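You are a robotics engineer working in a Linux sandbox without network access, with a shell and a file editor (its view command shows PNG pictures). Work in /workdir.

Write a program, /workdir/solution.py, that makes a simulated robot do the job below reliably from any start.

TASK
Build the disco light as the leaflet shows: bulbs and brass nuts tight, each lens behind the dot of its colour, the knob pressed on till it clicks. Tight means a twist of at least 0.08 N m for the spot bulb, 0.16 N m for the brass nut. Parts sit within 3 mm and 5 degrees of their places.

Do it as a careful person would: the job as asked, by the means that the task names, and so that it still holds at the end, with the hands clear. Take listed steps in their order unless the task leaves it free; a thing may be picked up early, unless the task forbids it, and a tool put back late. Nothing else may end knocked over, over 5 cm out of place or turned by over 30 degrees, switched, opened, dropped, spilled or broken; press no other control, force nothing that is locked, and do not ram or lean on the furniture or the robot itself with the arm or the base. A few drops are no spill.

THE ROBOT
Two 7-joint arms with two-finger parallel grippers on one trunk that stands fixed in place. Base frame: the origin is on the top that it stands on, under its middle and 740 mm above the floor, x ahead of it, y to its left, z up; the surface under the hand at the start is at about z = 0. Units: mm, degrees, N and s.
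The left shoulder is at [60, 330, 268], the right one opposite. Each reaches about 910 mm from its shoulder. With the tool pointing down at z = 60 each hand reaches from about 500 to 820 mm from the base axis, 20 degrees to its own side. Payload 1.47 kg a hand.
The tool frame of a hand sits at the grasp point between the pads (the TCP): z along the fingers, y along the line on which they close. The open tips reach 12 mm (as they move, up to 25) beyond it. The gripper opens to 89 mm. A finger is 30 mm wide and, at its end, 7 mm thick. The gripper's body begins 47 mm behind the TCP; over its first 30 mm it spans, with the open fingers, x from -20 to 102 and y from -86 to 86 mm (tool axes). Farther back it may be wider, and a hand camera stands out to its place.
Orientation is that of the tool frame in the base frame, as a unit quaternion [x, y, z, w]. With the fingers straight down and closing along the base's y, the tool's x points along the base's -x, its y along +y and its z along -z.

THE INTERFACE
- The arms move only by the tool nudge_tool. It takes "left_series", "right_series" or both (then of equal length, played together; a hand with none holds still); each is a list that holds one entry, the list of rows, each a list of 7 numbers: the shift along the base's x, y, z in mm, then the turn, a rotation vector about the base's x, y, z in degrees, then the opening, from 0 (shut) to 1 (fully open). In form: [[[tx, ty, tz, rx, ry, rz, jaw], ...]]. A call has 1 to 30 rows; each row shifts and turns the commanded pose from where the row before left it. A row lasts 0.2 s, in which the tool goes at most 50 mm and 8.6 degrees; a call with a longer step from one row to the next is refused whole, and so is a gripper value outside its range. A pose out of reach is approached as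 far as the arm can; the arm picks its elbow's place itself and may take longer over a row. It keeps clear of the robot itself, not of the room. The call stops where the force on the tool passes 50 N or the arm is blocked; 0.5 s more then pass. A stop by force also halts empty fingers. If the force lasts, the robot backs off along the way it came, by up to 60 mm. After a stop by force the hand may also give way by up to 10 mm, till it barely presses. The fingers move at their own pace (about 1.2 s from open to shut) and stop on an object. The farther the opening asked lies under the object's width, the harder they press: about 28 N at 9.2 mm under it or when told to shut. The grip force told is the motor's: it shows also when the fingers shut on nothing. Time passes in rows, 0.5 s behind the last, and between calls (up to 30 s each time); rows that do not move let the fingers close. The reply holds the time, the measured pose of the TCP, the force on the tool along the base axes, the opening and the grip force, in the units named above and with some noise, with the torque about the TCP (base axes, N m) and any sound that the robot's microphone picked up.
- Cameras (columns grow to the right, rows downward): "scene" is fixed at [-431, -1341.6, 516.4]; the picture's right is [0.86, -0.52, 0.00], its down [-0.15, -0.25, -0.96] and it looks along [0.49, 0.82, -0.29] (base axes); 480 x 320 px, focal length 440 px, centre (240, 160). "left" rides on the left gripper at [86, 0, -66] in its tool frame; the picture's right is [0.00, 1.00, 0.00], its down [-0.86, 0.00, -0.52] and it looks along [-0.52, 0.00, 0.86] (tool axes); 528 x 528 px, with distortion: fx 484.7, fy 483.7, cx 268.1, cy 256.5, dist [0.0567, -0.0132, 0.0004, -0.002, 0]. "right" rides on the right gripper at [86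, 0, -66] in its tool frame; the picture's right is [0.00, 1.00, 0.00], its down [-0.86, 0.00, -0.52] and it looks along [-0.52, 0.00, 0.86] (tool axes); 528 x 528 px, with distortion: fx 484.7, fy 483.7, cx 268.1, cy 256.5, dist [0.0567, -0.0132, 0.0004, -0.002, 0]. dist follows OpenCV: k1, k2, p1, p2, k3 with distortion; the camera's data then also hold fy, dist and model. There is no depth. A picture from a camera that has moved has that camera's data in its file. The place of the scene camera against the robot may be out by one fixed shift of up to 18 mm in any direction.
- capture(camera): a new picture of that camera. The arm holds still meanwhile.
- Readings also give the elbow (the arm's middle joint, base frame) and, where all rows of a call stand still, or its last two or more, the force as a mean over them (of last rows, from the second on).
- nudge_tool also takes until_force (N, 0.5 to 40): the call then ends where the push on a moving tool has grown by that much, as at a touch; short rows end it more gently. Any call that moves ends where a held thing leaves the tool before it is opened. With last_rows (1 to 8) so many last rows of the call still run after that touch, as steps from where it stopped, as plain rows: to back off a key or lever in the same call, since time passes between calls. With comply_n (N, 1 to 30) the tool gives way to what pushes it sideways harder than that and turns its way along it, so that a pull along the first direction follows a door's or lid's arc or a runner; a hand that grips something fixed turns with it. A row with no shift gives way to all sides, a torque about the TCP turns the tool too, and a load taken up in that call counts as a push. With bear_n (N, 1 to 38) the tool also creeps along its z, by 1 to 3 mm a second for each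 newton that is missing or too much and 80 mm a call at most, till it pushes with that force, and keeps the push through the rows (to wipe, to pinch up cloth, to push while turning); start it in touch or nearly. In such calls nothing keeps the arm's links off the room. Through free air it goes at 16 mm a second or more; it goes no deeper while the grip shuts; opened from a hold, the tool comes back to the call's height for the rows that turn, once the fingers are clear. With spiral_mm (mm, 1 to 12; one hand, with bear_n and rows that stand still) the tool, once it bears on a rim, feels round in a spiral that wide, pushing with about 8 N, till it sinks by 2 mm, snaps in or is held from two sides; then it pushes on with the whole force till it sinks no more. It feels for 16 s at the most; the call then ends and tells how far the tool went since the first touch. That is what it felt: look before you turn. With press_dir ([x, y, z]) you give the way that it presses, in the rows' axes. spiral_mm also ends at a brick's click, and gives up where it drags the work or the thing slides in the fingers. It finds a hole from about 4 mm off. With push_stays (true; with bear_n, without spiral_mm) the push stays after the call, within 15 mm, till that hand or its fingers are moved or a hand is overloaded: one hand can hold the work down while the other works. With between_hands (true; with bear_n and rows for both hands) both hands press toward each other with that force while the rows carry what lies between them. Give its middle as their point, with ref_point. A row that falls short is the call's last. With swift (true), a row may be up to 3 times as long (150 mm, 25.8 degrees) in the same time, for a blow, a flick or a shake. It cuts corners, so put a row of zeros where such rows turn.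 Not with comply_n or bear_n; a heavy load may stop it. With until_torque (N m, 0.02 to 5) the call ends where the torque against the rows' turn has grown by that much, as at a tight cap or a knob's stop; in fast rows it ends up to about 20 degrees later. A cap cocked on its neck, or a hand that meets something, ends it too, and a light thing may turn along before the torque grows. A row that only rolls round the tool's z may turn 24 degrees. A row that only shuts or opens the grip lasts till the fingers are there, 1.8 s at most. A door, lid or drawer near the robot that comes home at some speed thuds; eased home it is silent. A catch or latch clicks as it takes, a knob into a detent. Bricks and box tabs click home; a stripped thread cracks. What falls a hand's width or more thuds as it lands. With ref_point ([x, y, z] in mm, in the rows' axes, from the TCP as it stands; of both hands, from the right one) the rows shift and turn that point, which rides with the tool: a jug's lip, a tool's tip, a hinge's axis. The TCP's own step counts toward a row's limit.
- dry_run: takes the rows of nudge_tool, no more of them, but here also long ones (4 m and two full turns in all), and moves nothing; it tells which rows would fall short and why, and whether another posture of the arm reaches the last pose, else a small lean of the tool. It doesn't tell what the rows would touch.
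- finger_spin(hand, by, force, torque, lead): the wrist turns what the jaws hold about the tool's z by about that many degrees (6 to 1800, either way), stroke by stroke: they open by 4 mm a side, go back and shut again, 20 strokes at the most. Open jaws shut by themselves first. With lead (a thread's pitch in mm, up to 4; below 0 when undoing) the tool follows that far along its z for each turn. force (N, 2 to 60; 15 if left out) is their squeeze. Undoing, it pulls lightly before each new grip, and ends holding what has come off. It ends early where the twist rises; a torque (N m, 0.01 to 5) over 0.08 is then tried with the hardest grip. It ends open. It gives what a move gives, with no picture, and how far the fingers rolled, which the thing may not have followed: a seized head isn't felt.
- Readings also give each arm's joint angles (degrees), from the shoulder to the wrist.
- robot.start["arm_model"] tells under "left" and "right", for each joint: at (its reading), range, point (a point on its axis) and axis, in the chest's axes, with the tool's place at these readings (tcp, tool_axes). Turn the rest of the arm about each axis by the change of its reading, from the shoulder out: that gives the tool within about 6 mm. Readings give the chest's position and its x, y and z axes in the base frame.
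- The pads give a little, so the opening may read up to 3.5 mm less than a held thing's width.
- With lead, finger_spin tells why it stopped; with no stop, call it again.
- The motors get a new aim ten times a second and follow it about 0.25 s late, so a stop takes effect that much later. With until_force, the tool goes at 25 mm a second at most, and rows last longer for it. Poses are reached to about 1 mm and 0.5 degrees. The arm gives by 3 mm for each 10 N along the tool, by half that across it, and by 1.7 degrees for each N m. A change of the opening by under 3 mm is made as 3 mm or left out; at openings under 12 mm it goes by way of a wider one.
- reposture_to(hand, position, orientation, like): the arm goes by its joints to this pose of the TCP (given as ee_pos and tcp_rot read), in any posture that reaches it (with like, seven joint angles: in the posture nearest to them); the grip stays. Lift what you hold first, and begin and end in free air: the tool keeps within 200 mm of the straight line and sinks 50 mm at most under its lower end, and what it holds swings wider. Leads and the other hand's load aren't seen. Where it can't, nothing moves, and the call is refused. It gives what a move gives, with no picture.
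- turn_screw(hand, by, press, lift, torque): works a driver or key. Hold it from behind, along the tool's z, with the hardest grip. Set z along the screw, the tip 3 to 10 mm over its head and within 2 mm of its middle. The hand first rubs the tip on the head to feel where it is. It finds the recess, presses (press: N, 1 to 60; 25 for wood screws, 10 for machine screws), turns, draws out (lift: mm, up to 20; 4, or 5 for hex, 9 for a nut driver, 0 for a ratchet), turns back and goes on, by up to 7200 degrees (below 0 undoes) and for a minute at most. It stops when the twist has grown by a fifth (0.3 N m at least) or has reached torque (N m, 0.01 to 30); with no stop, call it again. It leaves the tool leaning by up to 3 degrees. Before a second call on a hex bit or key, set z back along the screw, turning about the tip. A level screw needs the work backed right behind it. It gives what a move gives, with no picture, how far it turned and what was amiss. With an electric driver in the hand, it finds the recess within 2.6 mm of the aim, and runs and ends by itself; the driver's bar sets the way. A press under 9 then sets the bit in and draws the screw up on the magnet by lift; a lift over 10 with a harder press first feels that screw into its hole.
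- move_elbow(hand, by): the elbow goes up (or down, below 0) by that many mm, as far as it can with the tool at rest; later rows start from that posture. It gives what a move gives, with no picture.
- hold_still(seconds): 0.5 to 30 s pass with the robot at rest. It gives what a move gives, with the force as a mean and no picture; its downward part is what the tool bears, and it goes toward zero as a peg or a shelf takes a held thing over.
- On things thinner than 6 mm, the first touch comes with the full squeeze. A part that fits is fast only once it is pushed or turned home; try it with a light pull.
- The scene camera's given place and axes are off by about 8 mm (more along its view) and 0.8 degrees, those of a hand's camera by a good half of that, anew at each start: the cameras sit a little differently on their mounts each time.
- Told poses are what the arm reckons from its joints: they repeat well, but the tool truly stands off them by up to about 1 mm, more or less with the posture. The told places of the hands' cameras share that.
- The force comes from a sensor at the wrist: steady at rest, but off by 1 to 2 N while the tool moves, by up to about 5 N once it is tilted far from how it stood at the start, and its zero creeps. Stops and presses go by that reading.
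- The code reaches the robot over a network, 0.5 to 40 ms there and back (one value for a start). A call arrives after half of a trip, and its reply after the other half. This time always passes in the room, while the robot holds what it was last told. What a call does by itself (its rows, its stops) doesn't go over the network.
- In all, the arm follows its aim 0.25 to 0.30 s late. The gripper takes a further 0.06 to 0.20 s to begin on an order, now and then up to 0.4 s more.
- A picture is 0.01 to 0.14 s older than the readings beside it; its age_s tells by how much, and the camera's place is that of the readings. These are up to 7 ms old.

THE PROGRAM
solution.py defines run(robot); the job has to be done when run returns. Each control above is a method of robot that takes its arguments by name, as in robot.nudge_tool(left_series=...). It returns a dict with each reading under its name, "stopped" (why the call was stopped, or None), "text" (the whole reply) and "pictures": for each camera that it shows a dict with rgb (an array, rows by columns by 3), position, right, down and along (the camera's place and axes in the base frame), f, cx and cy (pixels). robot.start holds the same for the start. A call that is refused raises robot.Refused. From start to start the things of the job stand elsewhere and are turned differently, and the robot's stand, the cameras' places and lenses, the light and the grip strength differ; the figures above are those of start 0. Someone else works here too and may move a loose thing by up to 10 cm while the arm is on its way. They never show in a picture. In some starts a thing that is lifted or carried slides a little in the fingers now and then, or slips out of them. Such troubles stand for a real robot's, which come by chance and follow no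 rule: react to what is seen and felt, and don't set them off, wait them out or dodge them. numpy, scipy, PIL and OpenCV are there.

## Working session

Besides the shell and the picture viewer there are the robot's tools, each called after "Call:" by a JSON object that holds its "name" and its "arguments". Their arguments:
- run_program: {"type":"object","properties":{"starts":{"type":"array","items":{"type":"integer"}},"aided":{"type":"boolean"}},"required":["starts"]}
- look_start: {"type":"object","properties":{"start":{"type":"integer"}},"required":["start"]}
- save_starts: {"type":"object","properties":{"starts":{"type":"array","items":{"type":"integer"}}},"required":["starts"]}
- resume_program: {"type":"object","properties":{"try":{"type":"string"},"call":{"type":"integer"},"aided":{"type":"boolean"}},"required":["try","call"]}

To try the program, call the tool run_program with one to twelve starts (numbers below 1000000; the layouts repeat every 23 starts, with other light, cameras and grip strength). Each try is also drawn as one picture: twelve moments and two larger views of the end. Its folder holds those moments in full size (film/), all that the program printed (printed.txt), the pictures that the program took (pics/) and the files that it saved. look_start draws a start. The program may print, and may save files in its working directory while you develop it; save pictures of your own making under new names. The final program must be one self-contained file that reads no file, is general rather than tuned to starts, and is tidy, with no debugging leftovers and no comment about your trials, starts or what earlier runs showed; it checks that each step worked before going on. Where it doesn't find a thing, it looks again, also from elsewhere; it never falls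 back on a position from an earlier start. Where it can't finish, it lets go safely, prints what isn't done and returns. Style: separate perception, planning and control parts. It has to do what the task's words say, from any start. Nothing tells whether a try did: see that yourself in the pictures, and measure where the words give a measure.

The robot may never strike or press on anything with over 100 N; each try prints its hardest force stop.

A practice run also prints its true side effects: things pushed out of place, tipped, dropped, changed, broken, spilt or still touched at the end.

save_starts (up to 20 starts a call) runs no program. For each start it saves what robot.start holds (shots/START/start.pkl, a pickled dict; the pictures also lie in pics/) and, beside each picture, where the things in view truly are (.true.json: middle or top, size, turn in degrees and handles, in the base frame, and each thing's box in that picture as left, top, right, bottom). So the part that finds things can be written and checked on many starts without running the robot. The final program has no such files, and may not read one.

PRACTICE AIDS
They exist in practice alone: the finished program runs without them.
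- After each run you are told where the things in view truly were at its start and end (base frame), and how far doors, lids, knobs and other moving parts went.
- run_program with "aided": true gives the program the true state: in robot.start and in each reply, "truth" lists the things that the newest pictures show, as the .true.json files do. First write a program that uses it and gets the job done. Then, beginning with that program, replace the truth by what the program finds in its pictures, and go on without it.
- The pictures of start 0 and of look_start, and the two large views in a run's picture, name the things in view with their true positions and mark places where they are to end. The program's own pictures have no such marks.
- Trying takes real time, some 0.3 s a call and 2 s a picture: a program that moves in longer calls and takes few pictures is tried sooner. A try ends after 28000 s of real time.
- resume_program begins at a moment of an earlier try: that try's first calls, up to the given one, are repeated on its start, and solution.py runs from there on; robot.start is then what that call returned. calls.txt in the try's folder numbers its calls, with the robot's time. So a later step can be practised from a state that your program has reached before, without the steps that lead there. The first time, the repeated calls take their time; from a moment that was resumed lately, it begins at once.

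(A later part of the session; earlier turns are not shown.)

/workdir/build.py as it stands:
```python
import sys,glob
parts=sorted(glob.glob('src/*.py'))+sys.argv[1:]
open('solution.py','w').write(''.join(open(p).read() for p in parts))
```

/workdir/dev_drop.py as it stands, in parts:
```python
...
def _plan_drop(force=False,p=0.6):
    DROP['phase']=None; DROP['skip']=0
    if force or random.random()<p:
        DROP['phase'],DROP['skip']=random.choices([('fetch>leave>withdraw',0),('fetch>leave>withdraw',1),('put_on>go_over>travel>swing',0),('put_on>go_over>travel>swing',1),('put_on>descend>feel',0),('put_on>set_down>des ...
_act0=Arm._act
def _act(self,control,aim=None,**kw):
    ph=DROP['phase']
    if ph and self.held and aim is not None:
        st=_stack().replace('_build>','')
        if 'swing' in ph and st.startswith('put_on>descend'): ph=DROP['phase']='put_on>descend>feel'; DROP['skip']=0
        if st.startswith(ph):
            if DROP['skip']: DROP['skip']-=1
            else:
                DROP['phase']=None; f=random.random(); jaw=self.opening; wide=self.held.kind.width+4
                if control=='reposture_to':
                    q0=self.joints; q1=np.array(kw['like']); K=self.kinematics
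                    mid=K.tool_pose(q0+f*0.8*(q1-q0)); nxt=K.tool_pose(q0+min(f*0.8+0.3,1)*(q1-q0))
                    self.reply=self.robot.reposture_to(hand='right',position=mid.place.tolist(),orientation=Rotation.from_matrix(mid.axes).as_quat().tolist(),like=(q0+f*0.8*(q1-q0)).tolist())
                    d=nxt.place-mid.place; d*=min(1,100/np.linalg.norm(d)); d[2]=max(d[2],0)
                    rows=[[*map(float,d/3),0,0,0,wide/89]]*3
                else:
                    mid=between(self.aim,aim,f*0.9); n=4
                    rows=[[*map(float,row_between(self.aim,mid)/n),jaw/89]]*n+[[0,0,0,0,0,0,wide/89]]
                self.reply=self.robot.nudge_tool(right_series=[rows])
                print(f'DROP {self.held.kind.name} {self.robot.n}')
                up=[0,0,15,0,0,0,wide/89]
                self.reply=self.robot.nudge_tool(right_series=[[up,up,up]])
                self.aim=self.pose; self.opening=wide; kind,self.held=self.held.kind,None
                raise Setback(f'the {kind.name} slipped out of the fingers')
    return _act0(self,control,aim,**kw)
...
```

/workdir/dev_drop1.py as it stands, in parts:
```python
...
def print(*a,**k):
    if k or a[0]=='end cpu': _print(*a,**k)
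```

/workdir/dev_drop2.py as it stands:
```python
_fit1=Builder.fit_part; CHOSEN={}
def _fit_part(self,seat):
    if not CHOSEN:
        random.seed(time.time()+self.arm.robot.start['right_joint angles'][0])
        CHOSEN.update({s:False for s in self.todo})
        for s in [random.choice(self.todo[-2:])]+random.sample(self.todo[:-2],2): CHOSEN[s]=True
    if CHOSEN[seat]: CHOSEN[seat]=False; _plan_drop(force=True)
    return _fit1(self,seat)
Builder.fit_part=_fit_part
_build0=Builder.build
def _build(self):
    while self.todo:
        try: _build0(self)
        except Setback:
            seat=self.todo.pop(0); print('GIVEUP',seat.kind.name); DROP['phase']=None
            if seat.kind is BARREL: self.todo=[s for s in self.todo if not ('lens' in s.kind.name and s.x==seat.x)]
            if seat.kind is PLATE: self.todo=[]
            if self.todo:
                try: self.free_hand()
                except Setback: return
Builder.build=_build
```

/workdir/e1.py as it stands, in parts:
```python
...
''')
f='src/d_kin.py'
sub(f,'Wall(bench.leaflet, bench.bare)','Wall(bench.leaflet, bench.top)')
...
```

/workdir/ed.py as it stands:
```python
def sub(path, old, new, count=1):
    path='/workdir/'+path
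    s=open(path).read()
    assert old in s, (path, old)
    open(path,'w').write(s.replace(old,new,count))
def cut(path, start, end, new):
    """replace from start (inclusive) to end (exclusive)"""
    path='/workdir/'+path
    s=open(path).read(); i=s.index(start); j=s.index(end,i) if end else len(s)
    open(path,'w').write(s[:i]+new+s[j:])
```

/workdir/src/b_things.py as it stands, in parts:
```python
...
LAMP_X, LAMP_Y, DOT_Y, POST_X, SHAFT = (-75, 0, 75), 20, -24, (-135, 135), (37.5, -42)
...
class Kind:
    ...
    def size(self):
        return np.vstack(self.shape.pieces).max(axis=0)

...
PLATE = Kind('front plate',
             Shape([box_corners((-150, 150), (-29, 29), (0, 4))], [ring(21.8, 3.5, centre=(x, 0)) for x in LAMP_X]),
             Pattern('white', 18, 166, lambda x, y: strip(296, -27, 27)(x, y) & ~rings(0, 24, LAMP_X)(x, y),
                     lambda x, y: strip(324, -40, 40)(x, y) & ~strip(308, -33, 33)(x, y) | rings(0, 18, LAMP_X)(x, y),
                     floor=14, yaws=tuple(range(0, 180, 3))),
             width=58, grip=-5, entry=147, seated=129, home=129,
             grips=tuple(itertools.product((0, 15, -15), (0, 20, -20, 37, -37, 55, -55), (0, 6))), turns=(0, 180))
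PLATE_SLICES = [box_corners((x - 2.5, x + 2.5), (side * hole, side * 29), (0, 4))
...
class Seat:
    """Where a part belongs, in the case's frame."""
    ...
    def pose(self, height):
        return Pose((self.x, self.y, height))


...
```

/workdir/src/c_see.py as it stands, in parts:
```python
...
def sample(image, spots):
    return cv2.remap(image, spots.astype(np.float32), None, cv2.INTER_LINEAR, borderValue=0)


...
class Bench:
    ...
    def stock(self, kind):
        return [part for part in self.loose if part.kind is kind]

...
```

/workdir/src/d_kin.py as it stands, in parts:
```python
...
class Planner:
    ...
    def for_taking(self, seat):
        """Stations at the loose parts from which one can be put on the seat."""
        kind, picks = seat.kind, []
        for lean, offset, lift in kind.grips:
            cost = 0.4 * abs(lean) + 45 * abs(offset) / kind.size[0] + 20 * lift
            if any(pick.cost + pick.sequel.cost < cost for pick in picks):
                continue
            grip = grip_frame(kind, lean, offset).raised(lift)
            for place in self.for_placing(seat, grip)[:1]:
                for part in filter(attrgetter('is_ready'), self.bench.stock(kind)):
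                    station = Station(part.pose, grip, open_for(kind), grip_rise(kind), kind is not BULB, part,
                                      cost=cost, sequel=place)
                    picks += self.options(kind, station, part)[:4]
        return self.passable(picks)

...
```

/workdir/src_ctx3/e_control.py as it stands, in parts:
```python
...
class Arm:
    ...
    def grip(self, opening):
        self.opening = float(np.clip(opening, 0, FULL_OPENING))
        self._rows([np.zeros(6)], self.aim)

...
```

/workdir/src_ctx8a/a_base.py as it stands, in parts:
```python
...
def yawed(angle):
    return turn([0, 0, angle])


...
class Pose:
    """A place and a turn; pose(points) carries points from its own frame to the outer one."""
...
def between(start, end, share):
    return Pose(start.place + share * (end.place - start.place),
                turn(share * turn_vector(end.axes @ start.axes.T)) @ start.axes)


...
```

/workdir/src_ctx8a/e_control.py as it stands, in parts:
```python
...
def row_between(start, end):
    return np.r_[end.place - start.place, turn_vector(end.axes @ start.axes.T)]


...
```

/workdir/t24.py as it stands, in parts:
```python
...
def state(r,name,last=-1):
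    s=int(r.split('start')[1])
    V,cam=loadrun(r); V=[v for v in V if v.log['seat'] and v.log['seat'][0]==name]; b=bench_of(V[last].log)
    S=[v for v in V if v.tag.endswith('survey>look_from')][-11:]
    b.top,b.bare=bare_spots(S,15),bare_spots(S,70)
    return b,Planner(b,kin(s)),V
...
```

Call:
{"name": "run_program", "arguments": {"starts": [122,119], "aided": true}}

```text
start 122: the program ran to its end; ended at 182 s after 99 calls; force stops 0; side effects: none; picture: runs/036_start122/film.png
truly, at the start (base frame, mm): disco light case middle [303.0, -187.0, 73.0], turned -55.0 degrees; lamp barrel middle [520.0, -282.0, 38.0], turned 15.0 degrees; red lens middle [598.0, -427.0, 14.0], turned 15.0 degrees; lamp barrel middle [608.0, -315.0, 38.0], turned 24.0 degrees; green lens middle [450.0, -345.0, 14.0], turned 51.0 degrees; lamp barrel middle [695.0, -385.0, 38.0], turned 40.0 degrees; blue lens middle [423.0, -435.0, 14.0], turned 26.0 degrees; front plate middle [62.0, 84.0, 16.0], turned -47.0 degrees; spot bulb middle [-3.0, -142.0, 38.0], turned 62.0 degrees; spot bulb middle [50.0, -170.0, 38.0], turned 62.0 degrees; spot bulb middle [103.0, -199.0, 38.0], turned 62.0 degrees; brass nut middle [285.0, -431.0, 8.0], turned 32.0 degrees; brass nut middle [521.0, -492.0, 8.0], turned 48.0 degrees; speed knob middle [377.0, -389.0, 10.0], turned 9.0 degrees; leaflet middle [506.0, -23.0, 133.0], turned -48.0 degrees
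truly, at the end (base frame, mm): disco light case middle [303.0, -187.0, 73.0], turned -55.0 degrees; lamp barrel middle [520.0, -282.0, 38.0], turned 15.0 degrees; red lens middle [598.0, -427.0, 14.0], turned 15.0 degrees; lamp barrel middle [608.0, -315.0, 38.0], turned 24.0 degrees; green lens middle [450.0, -345.0, 14.0], turned 51.0 degrees; lamp barrel middle [695.0, -385.0, 38.0], turned 40.0 degrees; blue lens middle [423.0, -435.0, 14.0], turned 26.0 degrees; front plate middle [319.0, -175.0, 131.0], turned -55.0 degrees; spot bulb middle [-3.0, -142.0, 38.0], turned 62.0 degrees; spot bulb middle [50.0, -170.0, 38.0], turned 62.0 degrees; spot bulb middle [103.0, -199.0, 38.0], turned 62.0 degrees; brass nut middle [285.0, -431.0, 8.0], turned 32.0 degrees; brass nut middle [521.0, -492.0, 8.0], turned 48.0 degrees; speed knob middle [377.0, -389.0, 10.0], turned 9.0 degrees; filter packet middle [205.0, 460.0, 15.0], turned -40.0 degrees
offset 110
   hard front plate 161
   HELD 60 off [ 5.3  0.4 42.8] tilt 20 vs 0
   hold front plate 60 None
   HELD 63 off [-2.1  0.6 12.6] tilt 6 vs 0
   hold front plate 63 None
SB the front plate slipped out of the fingers 66
end cpu 72 pictures 34

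start 119: the program ran to its end; ended at 111 s after 74 calls; force stops 0; side effects: none; picture: runs/036_start119/film.png
truly, at the start (base frame, mm): disco light case middle [256.0, -251.0, 73.0], turned -80.0 degrees; lamp barrel middle [359.0, -476.0, 38.0], turned 5.0 degrees; red lens middle [149.0, -600.0, 14.0], turned 8.0 degrees; lamp barrel middle [361.0, -552.0, 38.0], turned 8.0 degrees; green lens middle [274.0, -465.0, 14.0], turned 2.0 degrees; lamp barrel middle [403.0, -635.0, 38.0], turned 3.0 degrees; blue lens middle [278.0, -597.0, 14.0], turned 17.0 degrees; front plate middle [448.0, 100.0, 16.0], turned -112.0 degrees; spot bulb middle [186.0, 119.0, 38.0], turned -4.0 degrees; spot bulb middle [182.0, 59.0, 38.0], turned -4.0 degrees; spot bulb middle [178.0, -1.0, 38.0], turned -4.0 degrees; brass nut middle [155.0, -514.0, 8.0], turned -29.0 degrees; brass nut middle [79.0, -538.0, 8.0], turned 18.0 degrees; speed knob middle [214.0, -465.0, 10.0], turned 15.0 degrees; plate rest middle [448.0, 100.0, 7.0], turned -112.0 degrees; leaflet middle [567.0, -344.0, 133.0], turned -91.0 degrees
truly, at the end (base frame, mm): disco light case middle [256.0, -251.0, 73.0], turned -80.0 degrees; lamp barrel middle [359.0, -476.0, 38.0], turned 5.0 degrees; red lens middle [149.0, -600.0, 14.0], turned 8.0 degrees; lamp barrel middle [361.0, -552.0, 38.0], turned 8.0 degrees; green lens middle [274.0, -465.0, 14.0], turned 2.0 degrees; lamp barrel middle [403.0, -635.0, 38.0], turned 3.0 degrees; blue lens middle [278.0, -597.0, 14.0], turned 17.0 degrees; front plate middle [276.0, -247.0, 131.0], turned -80.0 degrees; spot bulb middle [186.0, 119.0, 38.0], turned -4.0 degrees; spot bulb middle [182.0, 59.0, 38.0], turned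 -4.0 degrees; spot bulb middle [178.0, -1.0, 38.0], turned -4.0 degrees; brass nut middle [155.0, -514.0, 8.0], turned -29.0 degrees; brass nut middle [79.0, -538.0, 8.0], turned 18.0 degrees; speed knob middle [214.0, -465.0, 10.0], turned 15.0 degrees
offset 110
   hard front plate 153
end cpu 25 pictures 24
```

```bash
cd /workdir && cat > e2.py <<'EOF'
from ed import *
sub('src/b_things.py',"""             grips=tuple(itertools.product((0, 15, -15), (0, 20, -20, 37, -37, 55, -55), (0, 6))), turns=(0, 180))""",
"""             grips=tuple(itertools.product((0, 15, -15), (0, 20, -20, 37, -37, 55, -55, 72, -72, 90, -90), (0, 6))),
             turns=(0, 180))""")
sub('src/d_kin.py',"""            cost = 0.4 * abs(lean) + 45 * abs(offset) / kind.size[0] + 20 * lift
""","""            sagging = max(abs(offset) - 55, 0)
            cost = 0.4 * abs(lean) + 45 * abs(offset) / kind.size[0] + 20 * lift + 2 * sagging
""")
EOF
python3 e2.py && python3 build.py && awk 'length>120{print FILENAME": "FNR": "length}' src/*.py
cat > t31.py <<'EOF'
exec(open('t24.py').read().split("if __name__")[0])
b,P,V=state('034_start122','front plate'); part=b.stock(PLATE)[0]; p0=part.pose
for d in ((0,0),(-15,0),(-30,0),(0,8),(0,-8),(20,0)):
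  for yaw in (0,8,-8):
    part.pose=p0*Pose((*d,0),yawed(yaw)); g=next(P.for_taking(Seat(PLATE,0,LAMP_Y)),None)
    print(d,yaw,part.pose.place[:2],g and f'{g.cost:.0f}+{g.sequel.cost:.0f} grip {g.grip.place}')
EOF
OMP_NUM_THREADS=1 python3 t31.py
```

```text
(0, 0) 0 [80.17 65.25] 68+10 grip [68.8   0.   19.39]
(0, 0) 8 [80.17 65.25] 28+3 grip [-51.8    0.    19.39]
(0, 0) -8 [80.17 65.25] 38+6 grip [-55.     0.    16.23]
(-15, 0) 0 [90.75 54.62] 31+7 grip [51.8   0.   19.39]
(-15, 0) 8 [90.75 54.62] 19+8 grip [55.    0.   16.23]
(-15, 0) -8 [90.75 54.62] 62+8 grip [72.    0.   16.23]
(-30, 0) 0 [101.33  43.99] 19+8 grip [55.    0.   16.23]
(-30, 0) 8 [101.33  43.99] 16+3 grip [37.    0.   16.23]
(-30, 0) -8 [101.33  43.99] 27+8 grip [55.    0.   16.23]
(0, 8) 0 [74.5  59.61] 70+10 grip [68.8   0.   19.39]
(0, 8) 8 [74.5  59.61] 35+3 grip [-51.8    0.    19.39]
(0, 8) -8 [74.5  59.61] 60+6 grip [-72.     0.    16.23]
(0, -8) 0 [85.84 70.89] 57+3 grip [-51.8    0.    19.39]
(0, -8) 8 [85.84 70.89] 26+3 grip [-51.8    0.    19.39]
(0, -8) -8 [85.84 70.89] 32+8 grip [55.    0.   16.23]
(20, 0) 0 [66.06 79.43] 64+7 grip [-75.2    0.    19.39]
(20, 0) 8 [66.06 79.43] 68+5 grip [-68.8    0.    19.39]
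(20, 0) -8 [66.06 79.43] 26+5 grip [-58.2    0.    19.39]
```

```bash
cd /workdir && cat > e2.py <<'EOF'
from ed import *
sub('dev_drop.py',"[0,25,55,15,5,0]","[0,65,35,0,0,0]")
sub('dev_drop.py',"rows=[[*map(float,row_between(self.aim,mid)/n),jaw/89]]*n+[[0,0,0,0,0,0,wide/89]]",
 "a=random.uniform(0,360); kick=(yawed(a)@(random.uniform(5,22),0,4)).tolist(); tw=(yawed(a+random.choice((90,-90)))@(7,0,0)).tolist()\n                    rows=[[*map(float,row_between(self.aim,mid)/n),jaw/89]]*n+[[*kick,*tw,jaw/89]]*2+[[*kick,*tw,wide/89]]*2")
sub('dev_drop.py',"mid=between(self.aim,aim,f*0.9)","mid=between(self.aim,aim,0.4+f*0.6)")
sub('dev_drop2.py',"for s in [random.choice(self.todo[-2:])]+random.sample(self.todo[:-2],2): CHOSEN[s]=True",
 "T=self.todo\n        for s in [random.choice(T[-2:]+T[:1]),random.choice(T[4:7]),random.choice(T[7:10]),random.choice(T[:7]+T[10:11]*2)]: CHOSEN[s]=True")
EOF
python3 e2.py && python3 build.py dev_log.py dev_drop.py dev_drop2.py && python3 -c "import solution" && cp -r src src_ctx8b
```

```text
(no output)
```

Call:
{"name": "run_program", "arguments": {"starts": [123,124,125,126,127,128,129,130], "aided": true}}

```text
start 123: the program ran to its end; ended at 1962 s after 827 calls; force stops 0; side effects: none; picture: runs/037_start123/film.png
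truly, at the start (base frame, mm): disco light case middle [286.0, -248.0, 73.0], turned -79.0 degrees; lamp barrel middle [376.0, -473.0, 38.0], turned 7.0 degrees; red lens middle [164.0, -567.0, 14.0], turned -20.0 degrees; lamp barrel middle [350.0, -556.0, 38.0], turned -4.0 degrees; green lens middle [275.0, -465.0, 14.0], turned 0.0 degrees; lamp barrel middle [444.0, -618.0, 38.0], turned 5.0 degrees; blue lens middle [267.0, -569.0, 14.0], turned -7.0 degrees; front plate middle [327.0, 104.0, 16.0], turned -87.0 degrees; spot bulb middle [123.0, 98.0, 38.0], turned 13.0 degrees; spot bulb middle [136.0, 39.0, 38.0], turned 13.0 degrees; spot bulb middle [150.0, -19.0, 38.0], turned 13.0 degrees; brass nut middle [128.0, -473.0, 8.0], turned 15.0 degrees; brass nut middle [94.0, -585.0, 8.0], turned -29.0 degrees; speed knob middle [160.0, -416.0, 10.0], turned 29.0 degrees; leaflet middle [532.0, -170.0, 133.0], turned -98.0 degrees; plate rest middle [327.0, 104.0, 7.0], turned -87.0 degrees
truly, at the end (base frame, mm): disco light case middle [282.0, -233.0, 73.0], turned -78.0 degrees; lamp barrel middle [286.0, -155.0, 88.0], turned 88.0 degrees; red lens middle [286.0, -155.0, 132.0], turned 68.0 degrees; lamp barrel middle [301.0, -228.0, 88.0], turned 57.0 degrees; green lens middle [302.0, -229.0, 132.0], turned 44.0 degrees; lamp barrel middle [316.0, -302.0, 88.0], turned 24.0 degrees; blue lens middle [316.0, -302.0, 132.0], turned 38.0 degrees; front plate middle [300.0, -228.0, 131.0], turned 102.0 degrees; brass nut middle [330.0, -361.0, 141.0], turned -46.0 degrees; speed knob middle [249.0, -278.0, 62.0], turned 83.0 degrees
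DROP barrel 254
SB the barrel slipped out of the fingers 255
   ASTRAY lamp barrel [361.0, -522.0, 38.0] tilt 0 by 51 call 259
   inspect barrel [ 361. -522.   38.] 6 views: z 38 tilt 0 (0) off 0.3
DROP blue lens 363
SB the blue lens slipped out of the fingers 364
   inspect blue lens [ 260. -560.   14.] 6 views: z 15 tilt 0 (0) off 0.8
DROP front plate 496
SB the front plate slipped out of the fingers 497
   inspect front plate [336.  94.  16.] 17 views: z 16 tilt 0 (0) off 0.9
SB the hand was stopped on its way 595
SB the nut slipped out of the fingers 597
   CASE off [-5.14 15.55] call 603
   CASE off [-5.14 15.55] call 605
   CASE off [-5.14 15.55] call 607
   CASE off [-5.14 15.55] call 609
   CASE off [-5.14 15.55] call 611
   CASE off [-5.14 15.55] call 613
   CASE off [-5.14 15.55] call 615
   CASE off [-5.14 15.55] call 618
   CASE off [-5.14 15.55] call 621
   CASE off [-5.14 15.55] call 624
   CASE off [-5.14 15.55] call 627
DROP nut 690
SB the nut slipped out of the fingers 691
   inspect nut [  92. -556.    8.] 6 views: z 12 tilt 90 (90) off 0.4
   inspect nut [  78. -713.   10.] 6 views: z 8 tilt 0 (0) off 0.4
! 812 _build>screw_down>screw it turns too hard, or the strokes slip, at about 0.20 N m 
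end cpu 401 pictures 195

start 124: the program ran to its end; ended at 2511 s after 1052 calls; force stops 0; side effects: none; picture: runs/037_start124/film.png
truly, at the start (base frame, mm): disco light case middle [297.0, -248.0, 73.0], turned -87.0 degrees; lamp barrel middle [365.0, -475.0, 38.0], turned -2.0 degrees; red lens middle [199.0, -659.0, 14.0], turned 14.0 degrees; lamp barrel middle [445.0, -555.0, 38.0], turned -23.0 degrees; green lens middle [281.0, -476.0, 14.0], turned -4.0 degrees; lamp barrel middle [362.0, -653.0, 38.0], turned 30.0 degrees; blue lens middle [221.0, -566.0, 14.0], turned -15.0 degrees; front plate middle [365.0, 97.0, 16.0], turned -108.0 degrees; spot bulb middle [156.0, 73.0, 38.0], turned -15.0 degrees; spot bulb middle [140.0, 15.0, 38.0], turned -15.0 degrees; spot bulb middle [124.0, -43.0, 38.0], turned -15.0 degrees; brass nut middle [135.0, -444.0, 8.0], turned -35.0 degrees; brass nut middle [343.0, -584.0, 8.0], turned -7.0 degrees; speed knob middle [212.0, -456.0, 10.0], turned 37.0 degrees; plate rest middle [365.0, 97.0, 7.0], turned -108.0 degrees; bulb block middle [140.0, 15.0, 13.0], turned -105.0 degrees
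truly, at the end (base frame, mm): disco light case middle [297.0, -248.0, 73.0], turned -87.0 degrees; lamp barrel middle [318.0, -246.0, 88.0], turned 23.0 degrees; red lens middle [313.0, -172.0, 132.0], turned 92.0 degrees; lamp barrel middle [322.0, -321.0, 88.0], turned 64.0 degrees; green lens middle [317.0, -247.0, 132.0], turned 48.0 degrees; lamp barrel middle [314.0, -172.0, 88.0], turned 121.0 degrees; blue lens middle [321.0, -321.0, 132.0], turned 44.0 degrees; front plate middle [317.0, -246.0, 131.0], turned -87.0 degrees; brass nut middle [325.0, -381.0, 141.0], turned 19.0 degrees; speed knob middle [258.0, -288.0, 62.0], turned 93.0 degrees
   hold knob 63 [-4.   0.7  3.9]
   HELD 66 off [-2.5 -0.1  1.7] tilt 4 vs 0
DROP barrel 227
SB the barrel slipped out of the fingers 228
   ASTRAY lamp barrel [492.0, -270.0, 26.0] tilt 90 by 242 call 233
   inspect barrel [326. -16.  26.] 6 views: nothing
   inspect barrel [402. 212.  26.] 6 views: nothing
   inspect barrel [156.  66.  26.] 6 views: nothing
   inspect barrel [130. -44.  26.] 6 views: nothing
SB the barrel slipped out of the fingers 323
   ASTRAY lamp barrel [451.0, -541.0, 38.0] tilt 0 by 109 call 327
   inspect barrel [ 451. -541.   38.] 6 views: z 38 tilt 0 (0) off 0.2
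   inspect barrel [-96. 138.  26.] 11 views: z 92 tilt 68 (90) off 702.0
SB the barrel slipped out of the fingers 401
   ASTRAY lamp barrel [368.0, -464.0, 38.0] tilt 0 by 158 call 405
   inspect barrel [ 368. -464.   38.] 6 views: z 38 tilt 0 (0) off 0.4
   inspect barrel [ 490. -268.   26.] 6 views: z 26 tilt 90 (90) off 0.3
DROP barrel 469
SB the barrel slipped out of the fingers 470
   ASTRAY lamp barrel [413.0, -366.0, 38.0] tilt 0 by 113 call 474
   inspect barrel [ 413. -366.   38.] 6 views: z 38 tilt 0 (0) off 0.3
   hard barrel 166
   inspect barrel [ 412. -474.   24.] 6 views: z 26 tilt 90 (90) off 0.2
   inspect barrel [ 408. -482.   39.] 6 views: z 38 tilt 0
   ASTRAY lamp barrel [435.0, -548.0, 38.0] tilt 180 by 71 call 614
SB the barrel is not where it was 614
   inspect barrel [ 435. -549.   38.] 6 views: z 38 tilt 0 (180) off 0.6
DROP red lens 744
SB the red lens slipped out of the fingers 745
   inspect red lens [ 198. -673.   14.] 6 views: z 14 tilt 0 (0) off 0.6
DROP nut 913
SB the nut slipped out of the fingers 914
   inspect nut [ 160. -474.    8.] 6 views: z 12 tilt 90 (90) off 0.1
   inspect nut [ 218. -666.   10.] 6 views: z 8 tilt 0 (0) off 0.5
! 1037 _build>screw_down>screw it turns too hard, or the strokes slip, at about 0.20 N m 
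end cpu 935 pictures 286

start 125: the program ran to its end; ended at 2705 s after 1208 calls; force stops 0; side effects: none; picture: runs/037_start125/film.png
truly, at the start (base frame, mm): disco light case middle [334.0, -255.0, 73.0], turned -99.0 degrees; lamp barrel middle [352.0, -470.0, 38.0], turned 4.0 degrees; red lens middle [191.0, -531.0, 14.0], turned 24.0 degrees; lamp barrel middle [375.0, -560.0, 38.0], turned -4.0 degrees; green lens middle [275.0, -465.0, 14.0], turned 0.0 degrees; lamp barrel middle [404.0, -665.0, 38.0], turned -2.0 degrees; blue lens middle [291.0, -543.0, 14.0], turned 1.0 degrees; front plate middle [300.0, 109.0, 16.0], turned -99.0 degrees; spot bulb middle [141.0, -11.0, 38.0], turned 6.0 degrees; brass nut middle [103.0, -491.0, 8.0], turned 28.0 degrees; brass nut middle [206.0, -599.0, 8.0], turned 39.0 degrees; speed knob middle [156.0, -338.0, 10.0], turned 27.0 degrees; leaflet middle [560.0, -292.0, 133.0], turned -94.0 degrees; plate rest middle [300.0, 109.0, 7.0], turned -99.0 degrees; bulb block middle [148.0, -71.0, 13.0], turned -84.0 degrees
truly, at the end (base frame, mm): disco light case middle [334.0, -255.0, 73.0], turned -99.0 degrees; lamp barrel middle [314.0, -452.0, 26.0], turned 2.0 degrees; red lens middle [191.0, -531.0, 14.0], turned 24.0 degrees; lamp barrel middle [342.0, -333.0, 88.0], turned 53.0 degrees; green lens middle [445.0, -376.0, 20.0], turned -116.0 degrees; lamp barrel middle [353.0, -258.0, 88.0], turned 78.0 degrees; blue lens middle [342.0, -332.0, 132.0], turned 49.0 degrees; front plate middle [354.0, -259.0, 131.0], turned 81.0 degrees; spot bulb middle [264.0, -73.0, 15.0], turned -120.0 degrees; speed knob middle [286.0, -286.0, 62.0], turned 113.0 degrees
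DROP knob 61
SB the knob slipped out of the fingers 62
   inspect knob [ 272. -314.   60.] 6 views: z 59 tilt 0 (0) off 1.0
   hold knob 122 [-2.6  1.9 -0.4]
DROP bulb 194
SB the bulb slipped out of the fingers 195
   ASTRAY spot bulb [264.0, -80.0, 15.0] tilt 74 by 124 call 208
   inspect bulb [262. -94.  20.] 6 views: z 15 tilt 74 (74) off 0.5
   hard bulb 204
SB the fingers missed the bulb 293
   ASTRAY spot bulb [264.0, -73.0, 15.0] tilt 74 by 6 call 306
   inspect bulb [262. -88.  20.] 6 views: z 14 tilt 75 (74) off 0.8
SB the hand cannot get there 339
SB the hand cannot get there 369
SB the hand cannot get there 398
SB the hand cannot get there 425
SB the hand cannot get there 451
GIVEUP bulb
DROP barrel 518
SB the barrel slipped out of the fingers 519
   ASTRAY lamp barrel [313.0, -451.0, 26.0] tilt 90 by 137 call 523
   ASTRAY green lens [262.0, -465.0, 14.0] tilt 0 by 13 call 523
   inspect barrel [322. 230.  26.] 6 views: nothing
   inspect barrel [280. -12.  26.] 6 views: nothing
   inspect barrel [146. -16.  26.] 6 views: nothing
   inspect barrel [ 160. -134.   26.] 6 views: nothing
   inspect green lens [ 262. -465.   14.] 6 views: z 14 tilt 0 (0) off 0.5
SB the barrel is not to be seen 641
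   inspect barrel [ 78. 286.  26.] 11 views: z -16 tilt 66 (0) off 651.2
SB the hand cannot get there 669
   inspect barrel [ 312. -456.   26.] 6 views: z 25 tilt 90 (90) off 0.8
SB the hand cannot get there 710
SB the hand cannot get there 740
SB the hand cannot get there 769
SB the hand cannot get there 798
GIVEUP barrel
DROP green lens 865
SB the green lens slipped out of the fingers 866
   inspect green lens [ 444. -378.   14.] 6 views: z 19 tilt 143 (146) off 1.1
SB the hand cannot get there 907
SB the hand cannot get there 936
SB the hand cannot get there 966
SB the hand cannot get there 994
SB the hand cannot get there 1022
GIVEUP green lens
end cpu 994 pictures 377

start 126: the program ran to its end; ended at 2277 s after 963 calls; force stops 0; side effects: none; picture: runs/037_start126/film.png
truly, at the start (base frame, mm): disco light case middle [308.0, -190.0, 73.0], turned -40.0 degrees; lamp barrel middle [526.0, -282.0, 38.0], turned 44.0 degrees; red lens middle [499.0, -508.0, 14.0], turned 57.0 degrees; lamp barrel middle [577.0, -358.0, 38.0], turned 45.0 degrees; green lens middle [449.0, -341.0, 14.0], turned 51.0 degrees; lamp barrel middle [658.0, -319.0, 38.0], turned 48.0 degrees; blue lens middle [532.0, -429.0, 14.0], turned 50.0 degrees; front plate middle [101.0, 104.0, 16.0], turned -56.0 degrees; spot bulb middle [9.0, -143.0, 38.0], turned 53.0 degrees; spot bulb middle [57.0, -179.0, 38.0], turned 53.0 degrees; spot bulb middle [105.0, -215.0, 38.0], turned 53.0 degrees; brass nut middle [312.0, -472.0, 8.0], turned 37.0 degrees; brass nut middle [414.0, -487.0, 8.0], turned 39.0 degrees; speed knob middle [296.0, -397.0, 10.0], turned 54.0 degrees; leaflet middle [558.0, -7.0, 133.0], turned -29.0 degrees
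truly, at the end (base frame, mm): disco light case middle [308.0, -190.0, 73.0], turned -40.0 degrees; lamp barrel middle [263.0, -127.0, 88.0], turned 164.0 degrees; red lens middle [263.0, -127.0, 132.0], turned 129.0 degrees; lamp barrel middle [321.0, -175.0, 88.0], turned 144.0 degrees; green lens middle [321.0, -175.0, 132.0], turned 48.0 degrees; lamp barrel middle [379.0, -223.0, 88.0], turned 68.0 degrees; blue lens middle [378.0, -223.0, 132.0], turned 82.0 degrees; front plate middle [321.0, -175.0, 131.0], turned -40.0 degrees; brass nut middle [217.0, -89.0, 141.0], turned 4.0 degrees; brass nut middle [425.0, -261.0, 141.0], turned 19.0 degrees; speed knob middle [310.0, -247.0, 62.0], turned 130.0 degrees
! 60 o_over>travel>swing>_reposture  thud, thud
DROP knob 60
SB the knob slipped out of the fingers 61
   inspect knob [ 345. -404.   10.] 6 views: z 10 tilt 94 (92) off 0.8
   inspect knob [ 368. -574.   15.] 6 views: z 9 tilt 0 (0) off 0.8
   HELD 190 off [1.7 0.5 2.7] tilt 0 vs 0
   hold bulb 190 [-0.  -2.7 -0. ]
DROP bulb 274
SB the bulb slipped out of the fingers 275
   inspect bulb [ 124. -140.   20.] 6 views: z 15 tilt 73 (74) off 0.6
   hold bulb 339 None
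   hold bulb 342 None
SB the barrel slipped out of the fingers 402
   inspect barrel [ 531. -278.   38.] 6 views: z 38 tilt 0 (0) off 0.5
DROP barrel 460
SB the barrel slipped out of the fingers 461
   ASTRAY lamp barrel [387.0, -112.0, 26.0] tilt 90 by 127 call 466
   inspect barrel [ 390. -112.   26.] 6 views: z 26 tilt 90 (90) off 0.3
   inspect barrel [ 359. -575.   45.] 6 views: nothing
SB the barrel is not to be seen 564
   inspect barrel [ 349. -584.   38.] 6 views: z 38 tilt 0
   ASTRAY green lens [459.0, -433.0, 14.0] tilt 0 by 93 call 661
SB the green lens is not where it was 661
   inspect green lens [ 459. -433.   14.] 6 views: z 14 tilt 0 (0) off 0.5
DROP green lens 718
SB the green lens slipped out of the fingers 719
   inspect green lens [ 481. -397.   14.] 6 views: z 15 tilt 0 (0) off 0.6
! 947 _build>screw_down>screw it turns too hard, or the strokes slip, at about 0.21 N m 
end cpu 634 pictures 250

start 127: the program ran to its end; ended at 2309 s after 929 calls; force stops 0; side effects: none; picture: runs/037_start127/film.png
truly, at the start (base frame, mm): disco light case middle [330.0, -146.0, 73.0], turned -45.0 degrees; lamp barrel middle [544.0, -201.0, 38.0], turned 46.0 degrees; red lens middle [573.0, -516.0, 14.0], turned 18.0 degrees; lamp barrel middle [610.0, -303.0, 38.0], turned 62.0 degrees; green lens middle [302.0, -346.0, 14.0], turned 44.0 degrees; lamp barrel middle [632.0, -422.0, 38.0], turned 36.0 degrees; blue lens middle [348.0, -405.0, 14.0], turned 52.0 degrees; front plate middle [132.0, 121.0, 16.0], turned -40.0 degrees; spot bulb middle [41.0, -131.0, 38.0], turned 60.0 degrees; spot bulb middle [93.0, -161.0, 38.0], turned 60.0 degrees; spot bulb middle [145.0, -191.0, 38.0], turned 60.0 degrees; brass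 nut middle [372.0, -465.0, 8.0], turned 59.0 degrees; brass nut middle [415.0, -490.0, 8.0], turned 37.0 degrees; speed knob middle [438.0, -375.0, 10.0], turned 78.0 degrees; bulb block middle [93.0, -161.0, 13.0], turned -30.0 degrees; leaflet middle [653.0, -35.0, 133.0], turned -44.0 degrees
truly, at the end (base frame, mm): disco light case middle [330.0, -146.0, 73.0], turned -45.0 degrees; lamp barrel middle [398.0, -185.0, 88.0], turned 46.0 degrees; red lens middle [292.0, -78.0, 132.0], turned 167.0 degrees; lamp barrel middle [292.0, -79.0, 88.0], turned -8.0 degrees; green lens middle [345.0, -131.0, 132.0], turned 139.0 degrees; lamp barrel middle [344.0, -131.0, 88.0], turned -27.0 degrees; blue lens middle [398.0, -185.0, 132.0], turned 86.0 degrees; front plate middle [344.0, -132.0, 131.0], turned -45.0 degrees; brass nut middle [249.0, -36.0, 141.0], turned 11.0 degrees; brass nut middle [440.0, -228.0, 141.0], turned -5.0 degrees; speed knob middle [327.0, -202.0, 62.0], turned 15.0 degrees; filter packet middle [205.0, 460.0, 15.0], turned -40.0 degrees
DROP knob 60
SB the knob slipped out of the fingers 61
   inspect knob [ 368. -244.   60.] 6 views: z 59 tilt 0 (0) off 1.0
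   inspect red lens [ 574. -515.   14.] 6 views: z 15 tilt 0 (0) off 1.2
DROP bulb 254
SB the bulb slipped out of the fingers 255
   inspect bulb [112. 158.  20.] 4 views: nothing
   inspect bulb [240. -94.  70.] 6 views: z 65 tilt 74 (74) off 0.4
   inspect front plate [131. 122.  16.] 17 views: z 16 tilt 0 (0) off 0.8
SB the barrel slipped out of the fingers 381
   ASTRAY red lens [561.0, -520.0, 14.0] tilt 0 by 13 call 385
   ASTRAY lamp barrel [740.0, -505.0, 26.0] tilt 90 by 240 call 385
   inspect barrel [ 560. -520.   26.] 6 views: nothing
   inspect barrel [ 740. -502.   26.] 6 views: z 26 tilt 89 (90) off 0.8
   inspect red lens [ 560. -520.   14.] 6 views: z 15 tilt 0 (0) off 1.3
DROP barrel 485
SB the barrel slipped out of the fingers 486
   ASTRAY lamp barrel [618.0, -249.0, 26.0] tilt 90 by 238 call 491
   inspect barrel [ 618. -248.   26.] 6 views: z 26 tilt 90 (90) off 0.8
   inspect barrel [ 465. -378.   38.] 6 views: z 38 tilt 0
   inspect barrel [ 463. -378.   40.] 6 views: z 38 tilt 0 (180) off 0.6
DROP green lens 683
SB the green lens slipped out of the fingers 684
   inspect green lens [ 294. -398.   14.] 6 views: z 15 tilt 0 (0) off 1.2
end cpu 688 pictures 242

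start 128: the program ran to its end; ended at 3033 s after 1312 calls; force stops 0; side effects: none; picture: runs/037_start128/film.png
truly, at the start (base frame, mm): disco light case middle [318.0, -186.0, 73.0], turned -44.0 degrees; lamp barrel middle [543.0, -248.0, 38.0], turned 31.0 degrees; red lens middle [539.0, -531.0, 14.0], turned 53.0 degrees; lamp barrel middle [609.0, -308.0, 38.0], turned 74.0 degrees; green lens middle [305.0, -374.0, 14.0], turned 34.0 degrees; lamp barrel middle [708.0, -335.0, 38.0], turned 83.0 degrees; blue lens middle [478.0, -421.0, 14.0], turned 40.0 degrees; front plate middle [127.0, 112.0, 16.0], turned -40.0 degrees; spot bulb middle [40.0, -158.0, 38.0], turned 59.0 degrees; spot bulb middle [91.0, -189.0, 38.0], turned 59.0 degrees; spot bulb middle [142.0, -220.0, 38.0], turned 59.0 degrees; brass nut middle [361.0, -447.0, 8.0], turned 8.0 degrees; brass nut middle [373.0, -529.0, 8.0], turned 54.0 degrees; speed knob middle [225.0, -359.0, 10.0], turned 8.0 degrees; leaflet middle [529.0, 67.0, 133.0], turned -52.0 degrees
truly, at the end (base frame, mm): disco light case middle [316.0, -187.0, 73.0], turned -43.0 degrees; lamp barrel middle [329.0, -172.0, 88.0], turned 24.0 degrees; red lens middle [274.0, -121.0, 132.0], turned 122.0 degrees; lamp barrel middle [384.0, -224.0, 88.0], turned 89.0 degrees; green lens middle [329.0, -173.0, 132.0], turned 68.0 degrees; lamp barrel middle [274.0, -121.0, 88.0], turned 37.0 degrees; blue lens middle [384.0, -224.0, 132.0], turned 72.0 degrees; front plate middle [329.0, -172.0, 131.0], turned -43.0 degrees; spot bulb middle [-55.0, -51.0, 15.0], turned -163.0 degrees; brass nut middle [230.0, -81.0, 141.0], turned 48.0 degrees; brass nut middle [428.0, -264.0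, 141.0], turned 88.0 degrees; speed knob middle [315.0, -244.0, 62.0], turned 35.0 degrees; filter packet middle [205.0, 460.0, 15.0], turned -40.0 degrees
 bulb [ 56. 282.  20.] 11 views: z -42 tilt 0 (74) off 359.6
   hold bulb 157 [-1.6  0.4  0.4]
SB the hand cannot get there 227
   inspect bulb [ 276. -194.   70.] 6 views: nothing
   inspect bulb [ 196. -128.   46.] 6 views: nothing
   inspect bulb [706. -86.  20.] 14 views: nothing
   inspect bulb [744. -74.  20.] 12 views: nothing
SB the bulb is not to be seen 295
   inspect bulb [ 58. 282.  20.] 11 views: z 16 tilt 89 (74) off 354.3
SB the hand cannot get there 324
   inspect bulb [ 264. -176.   70.] 6 views: nothing
   inspect bulb [726. -54.  20.] 12 views: nothing
   inspect bulb [ 198. -120.   70.] 6 views: nothing
SB the bulb is not to be seen 378
   inspect bulb [ 78. 284.  20.] 11 views: z -21 tilt 87 (74) off 372.4
SB the hand cannot get there 407
   inspect bulb [780.  -4.  20.] 11 views: nothing
   inspect bulb [ 58. 282.  20.] 11 views: z 40 tilt 156 (74) off 354.5
SB the hand cannot get there 437
GIVEUP bulb
DROP barrel 526
SB the barrel slipped out of the fingers 527
   inspect barrel [ 658. -356.   26.] 6 views: z 25 tilt 90 (90) off 0.8
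   inspect barrel [ 513. -331.   38.] 6 views: z 38 tilt 0 (0) off 0.4
DROP blue lens 638
SB the blue lens slipped out of the fingers 639
   inspect blue lens [ 418. -431.   14.] 6 views: z 15 tilt 0 (0) off 0.6
DROP nut 791
SB the nut slipped out of the fingers 792
   ASTRAY brass nut [414.0, -501.0, 8.0] tilt 180 by 76 call 797
   inspect nut [ 414. -502.    8.] 6 views: z 7 tilt 179 (180) off 0.7
SB the nut slipped out of the fingers 847
   ASTRAY brass nut [383.0, -379.0, 8.0] tilt 0 by 126 call 851
   inspect nut [ 383. -378.    8.] 6 views: z 8 tilt 0 (0) off 0.8
SB the nut does not show in its place 950
SB the fingers missed the nut 1006
   ASTRAY brass nut [363.0, -458.0, 8.0] tilt 180 by 67 call 1011
   inspect nut [ 364. -459.    8.] 6 views: z 7 tilt 180 (180) off 0.8
   inspect nut [ 365. -570.   13.] 6 views: z 12 tilt 90 (90) off 1.0
! 1090 >make_ready>fetch>descend>feel stopped in row 5 : the arm was blocked (arm near the robot's body); the commanded pose is  
SB the hand was stopped on its way 1090
   hard nut 132
   inspect nut [ 415. -474.   11.] 6 views: z 11 tilt 89 (90) off 0.7
   hard nut 126
SB the nut slipped out of the fingers 1169
   inspect nut [ 532. -462.    8.] 6 views: z 12 tilt 89 (90) off 0.5
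   inspect nut [ 410. -483.   11.] 6 views: z 8 tilt 0 (0) off 0.9
! 1297 _build>screw_down>screw it turns too hard, or the strokes slip, at about 0.20 N m 
end cpu 1058 pictures 384

start 129: the program ran to its end; ended at 2196 s after 918 calls; force stops 0; side effects: none; picture: runs/037_start129/film.png
truly, at the start (base frame, mm): disco light case middle [303.0, -253.0, 73.0], turned -93.0 degrees; lamp barrel middle [455.0, -368.0, 38.0], turned 0.0 degrees; red lens middle [242.0, -634.0, 14.0], turned -17.0 degrees; lamp barrel middle [388.0, -546.0, 38.0], turned -15.0 degrees; green lens middle [175.0, -364.0, 14.0], turned 28.0 degrees; lamp barrel middle [351.0, -641.0, 38.0], turned -26.0 degrees; blue lens middle [396.0, -459.0, 14.0], turned 9.0 degrees; front plate middle [363.0, 96.0, 16.0], turned -92.0 degrees; spot bulb middle [143.0, 80.0, 38.0], turned 38.0 degrees; brass nut middle [120.0, -496.0, 8.0], turned -3.0 degrees; brass nut middle [179.0, -622.0, 8.0], turned 17.0 degrees; speed knob middle [300.0, -454.0, 10.0], turned -30.0 degrees; leaflet middle [620.0, -160.0, 133.0], turned -95.0 degrees; plate rest middle [363.0, 96.0, 7.0], turned -92.0 degrees; bulb block middle [180.0, 32.0, 13.0], turned -52.0 degrees
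truly, at the end (base frame, mm): disco light case middle [303.0, -253.0, 73.0], turned -93.0 degrees; lamp barrel middle [327.0, -179.0, 88.0], turned -41.0 degrees; red lens middle [327.0, -179.0, 132.0], turned 91.0 degrees; lamp barrel middle [324.0, -254.0, 88.0], turned 120.0 degrees; green lens middle [323.0, -254.0, 132.0], turned 91.0 degrees; lamp barrel middle [320.0, -329.0, 88.0], turned 43.0 degrees; blue lens middle [320.0, -329.0, 132.0], turned 51.0 degrees; front plate middle [324.0, -254.0, 131.0], turned 87.0 degrees; brass nut middle [317.0, -389.0, 141.0], turned 8.0 degrees; brass nut middle [330.0, -119.0, 141.0], turned -98.0 degrees; speed knob middle [260.0, -289.0, 62.0], turned 74.0 degrees
   hold knob 64 [-3.7  1.8  3.5]
   HELD 67 off [-2.9 -0.6  2.5] tilt 4 vs 0
DROP bulb 141
SB the bulb slipped out of the fingers 142
   ASTRAY spot bulb [173.0, -49.0, 15.0] tilt 74 by 135 call 151
   inspect bulb [168. -64.  20.] 6 views: z 15 tilt 74 (74) off 0.7
   hold bulb 247 [2.  0.2 1.4]
SB the barrel slipped out of the fingers 284
   ASTRAY lamp barrel [608.0, -591.0, 26.0] tilt 90 by 262 call 289
   ASTRAY blue lens [391.0, -448.0, 14.0] tilt 0 by 13 call 289
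   inspect barrel [ 610. -588.   26.] 6 views: z 26 tilt 90 (90) off 1.2
   inspect blue lens [ 391. -448.   14.] 6 views: z 15 tilt 0 (0) off 1.0
DROP barrel 377
SB the barrel slipped out of the fingers 378
   ASTRAY lamp barrel [453.0, -525.0, 26.0] tilt 90 by 169 call 382
   inspect barrel [ 454. -528.   26.] 6 views: z 26 tilt 90 (90) off 1.6
   ASTRAY lamp barrel [365.0, -620.0, 38.0] tilt 180 by 129 call 444
   inspect barrel [ 366. -621.   39.] 6 views: z 38 tilt 0 (180) off 0.9
   inspect barrel [ 320. -574.   39.] 6 views: z 38 tilt 0
DROP blue lens 549
SB the blue lens slipped out of the fingers 550
   inspect blue lens [ 428. -468.   14.] 6 views: z 15 tilt 0 (0) off 1.6
   HELD 629 off [ 2.3 -0.9  3.7] tilt 2 vs 0
   hold green lens 629 [-0.  -4.5  0. ]
   ASTRAY red lens [247.0, -724.0, 14.0] tilt 0 by 89 call 647
SB the red lens is not where it was 647
   inspect red lens [ 247. -725.   14.] 6 views: z 15 tilt 0 (0) off 1.2
   HELD 727 off [0.3 0.2 7.5] tilt 1 vs 0
   hold front plate 727 [-0.  -6.9  0. ]
DROP nut 751
SB the nut slipped out of the fingers 752
   ASTRAY brass nut [209.0, -610.0, 8.0] tilt 0 by 145 call 756
   inspect nut [ 209. -611.    8.] 6 views: z 8 tilt 0 (0) off 1.2
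! 903 _build>screw_down>screw it turns too hard, or the strokes slip, at about 0.23 N m 
end cpu 613 pictures 239

start 130: the program ran to its end; ended at 2292 s after 935 calls; force stops 0; side effects: none; picture: runs/037_start130/film.png
truly, at the start (base frame, mm): disco light case middle [273.0, -246.0, 73.0], turned -81.0 degrees; lamp barrel middle [407.0, -473.0, 38.0], turned 9.0 degrees; red lens middle [163.0, -574.0, 14.0], turned 36.0 degrees; lamp barrel middle [354.0, -560.0, 38.0], turned 0.0 degrees; green lens middle [287.0, -469.0, 14.0], turned -16.0 degrees; lamp barrel middle [358.0, -672.0, 38.0], turned -21.0 degrees; blue lens middle [281.0, -544.0, 14.0], turned 0.0 degrees; front plate middle [368.0, 126.0, 16.0], turned -94.0 degrees; spot bulb middle [157.0, 105.0, 38.0], turned 32.0 degrees; spot bulb middle [188.0, 54.0, 38.0], turned 32.0 degrees; spot bulb middle [220.0, 4.0, 38.0], turned 32.0 degrees; brass nut middle [191.0, -507.0, 8.0], turned -7.0 degrees; brass nut middle [90.0, -531.0, 8.0], turned -35.0 degrees; speed knob middle [122.0, -401.0, 10.0], turned -36.0 degrees; bulb block middle [188.0, 54.0, 13.0], turned -58.0 degrees; plate rest middle [368.0, 126.0, 7.0], turned -94.0 degrees
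truly, at the end (base frame, mm): disco light case middle [273.0, -246.0, 73.0], turned -81.0 degrees; lamp barrel middle [293.0, -243.0, 88.0], turned 71.0 degrees; red lens middle [282.0, -169.0, 132.0], turned 127.0 degrees; lamp barrel middle [282.0, -169.0, 88.0], turned -179.0 degrees; green lens middle [293.0, -243.0, 132.0], turned 78.0 degrees; lamp barrel middle [305.0, -317.0, 88.0], turned 11.0 degrees; blue lens middle [304.0, -317.0, 132.0], turned 60.0 degrees; front plate middle [293.0, -243.0, 131.0], turned -82.0 degrees; brass nut middle [272.0, -109.0, 141.0], turned -45.0 degrees; brass nut middle [313.0, -376.0, 141.0], turned 80.0 degrees; speed knob middle [237.0, -289.0, 62.0], turned 36.0 degrees
   HELD 100 off [-0.3  0.3  2.8] tilt 0 vs 0
   hold bulb 100 [-0.  -2.6  0. ]
DROP barrel 228
SB the barrel slipped out of the fingers 229
   ASTRAY lamp barrel [351.0, -519.0, 26.0] tilt 90 by 74 call 232
   ASTRAY green lens [236.0, -434.0, 14.0] tilt 0 by 62 call 232
   ASTRAY blue lens [273.0, -541.0, 14.0] tilt 0 by 9 call 232
   inspect barrel [ 242. -430.   26.] 6 views: nothing
   inspect barrel [ 350. -518.   26.] 6 views: z 25 tilt 90 (90) off 1.0
   inspect blue lens [ 273. -542.   14.] 6 views: z 15 tilt 0 (0) off 0.8
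   inspect green lens [ 236. -435.   14.] 6 views: z 14 tilt 0 (0) off 0.9
   inspect barrel [ 223. -673.   44.] 6 views: nothing
SB the barrel is not to be seen 382
   inspect barrel [ 232. -688.   38.] 6 views: z 38 tilt 0 (0) off 0.9
DROP barrel 432
SB the barrel slipped out of the fingers 433
   inspect barrel [ 258. -678.   26.] 6 views: z 26 tilt 90 (90) off 0.4
   inspect barrel [ 124. -718.   38.] 6 views: z 38 tilt 0 (180) off 0.7
DROP blue lens 546
SB the blue lens slipped out of the fingers 547
   inspect blue lens [ 292. -535.   14.] 6 views: z 15 tilt 0 (0) off 0.8
DROP nut 762
SB the nut slipped out of the fingers 763
   inspect nut [  16. -559.    8.] 6 views: z 7 tilt 180 (180) off 0.8
   inspect nut [  28. -716.   14.] 6 views: z 12 tilt 90 (90) off 0.6
   inspect nut [  28. -723.   20.] 6 views: z 8 tilt 0 (0) off 0.8
! 920 _build>screw_down>screw it turns too hard, or the strokes slip, at about 0.20 N m 
end cpu 695 pictures 247
```

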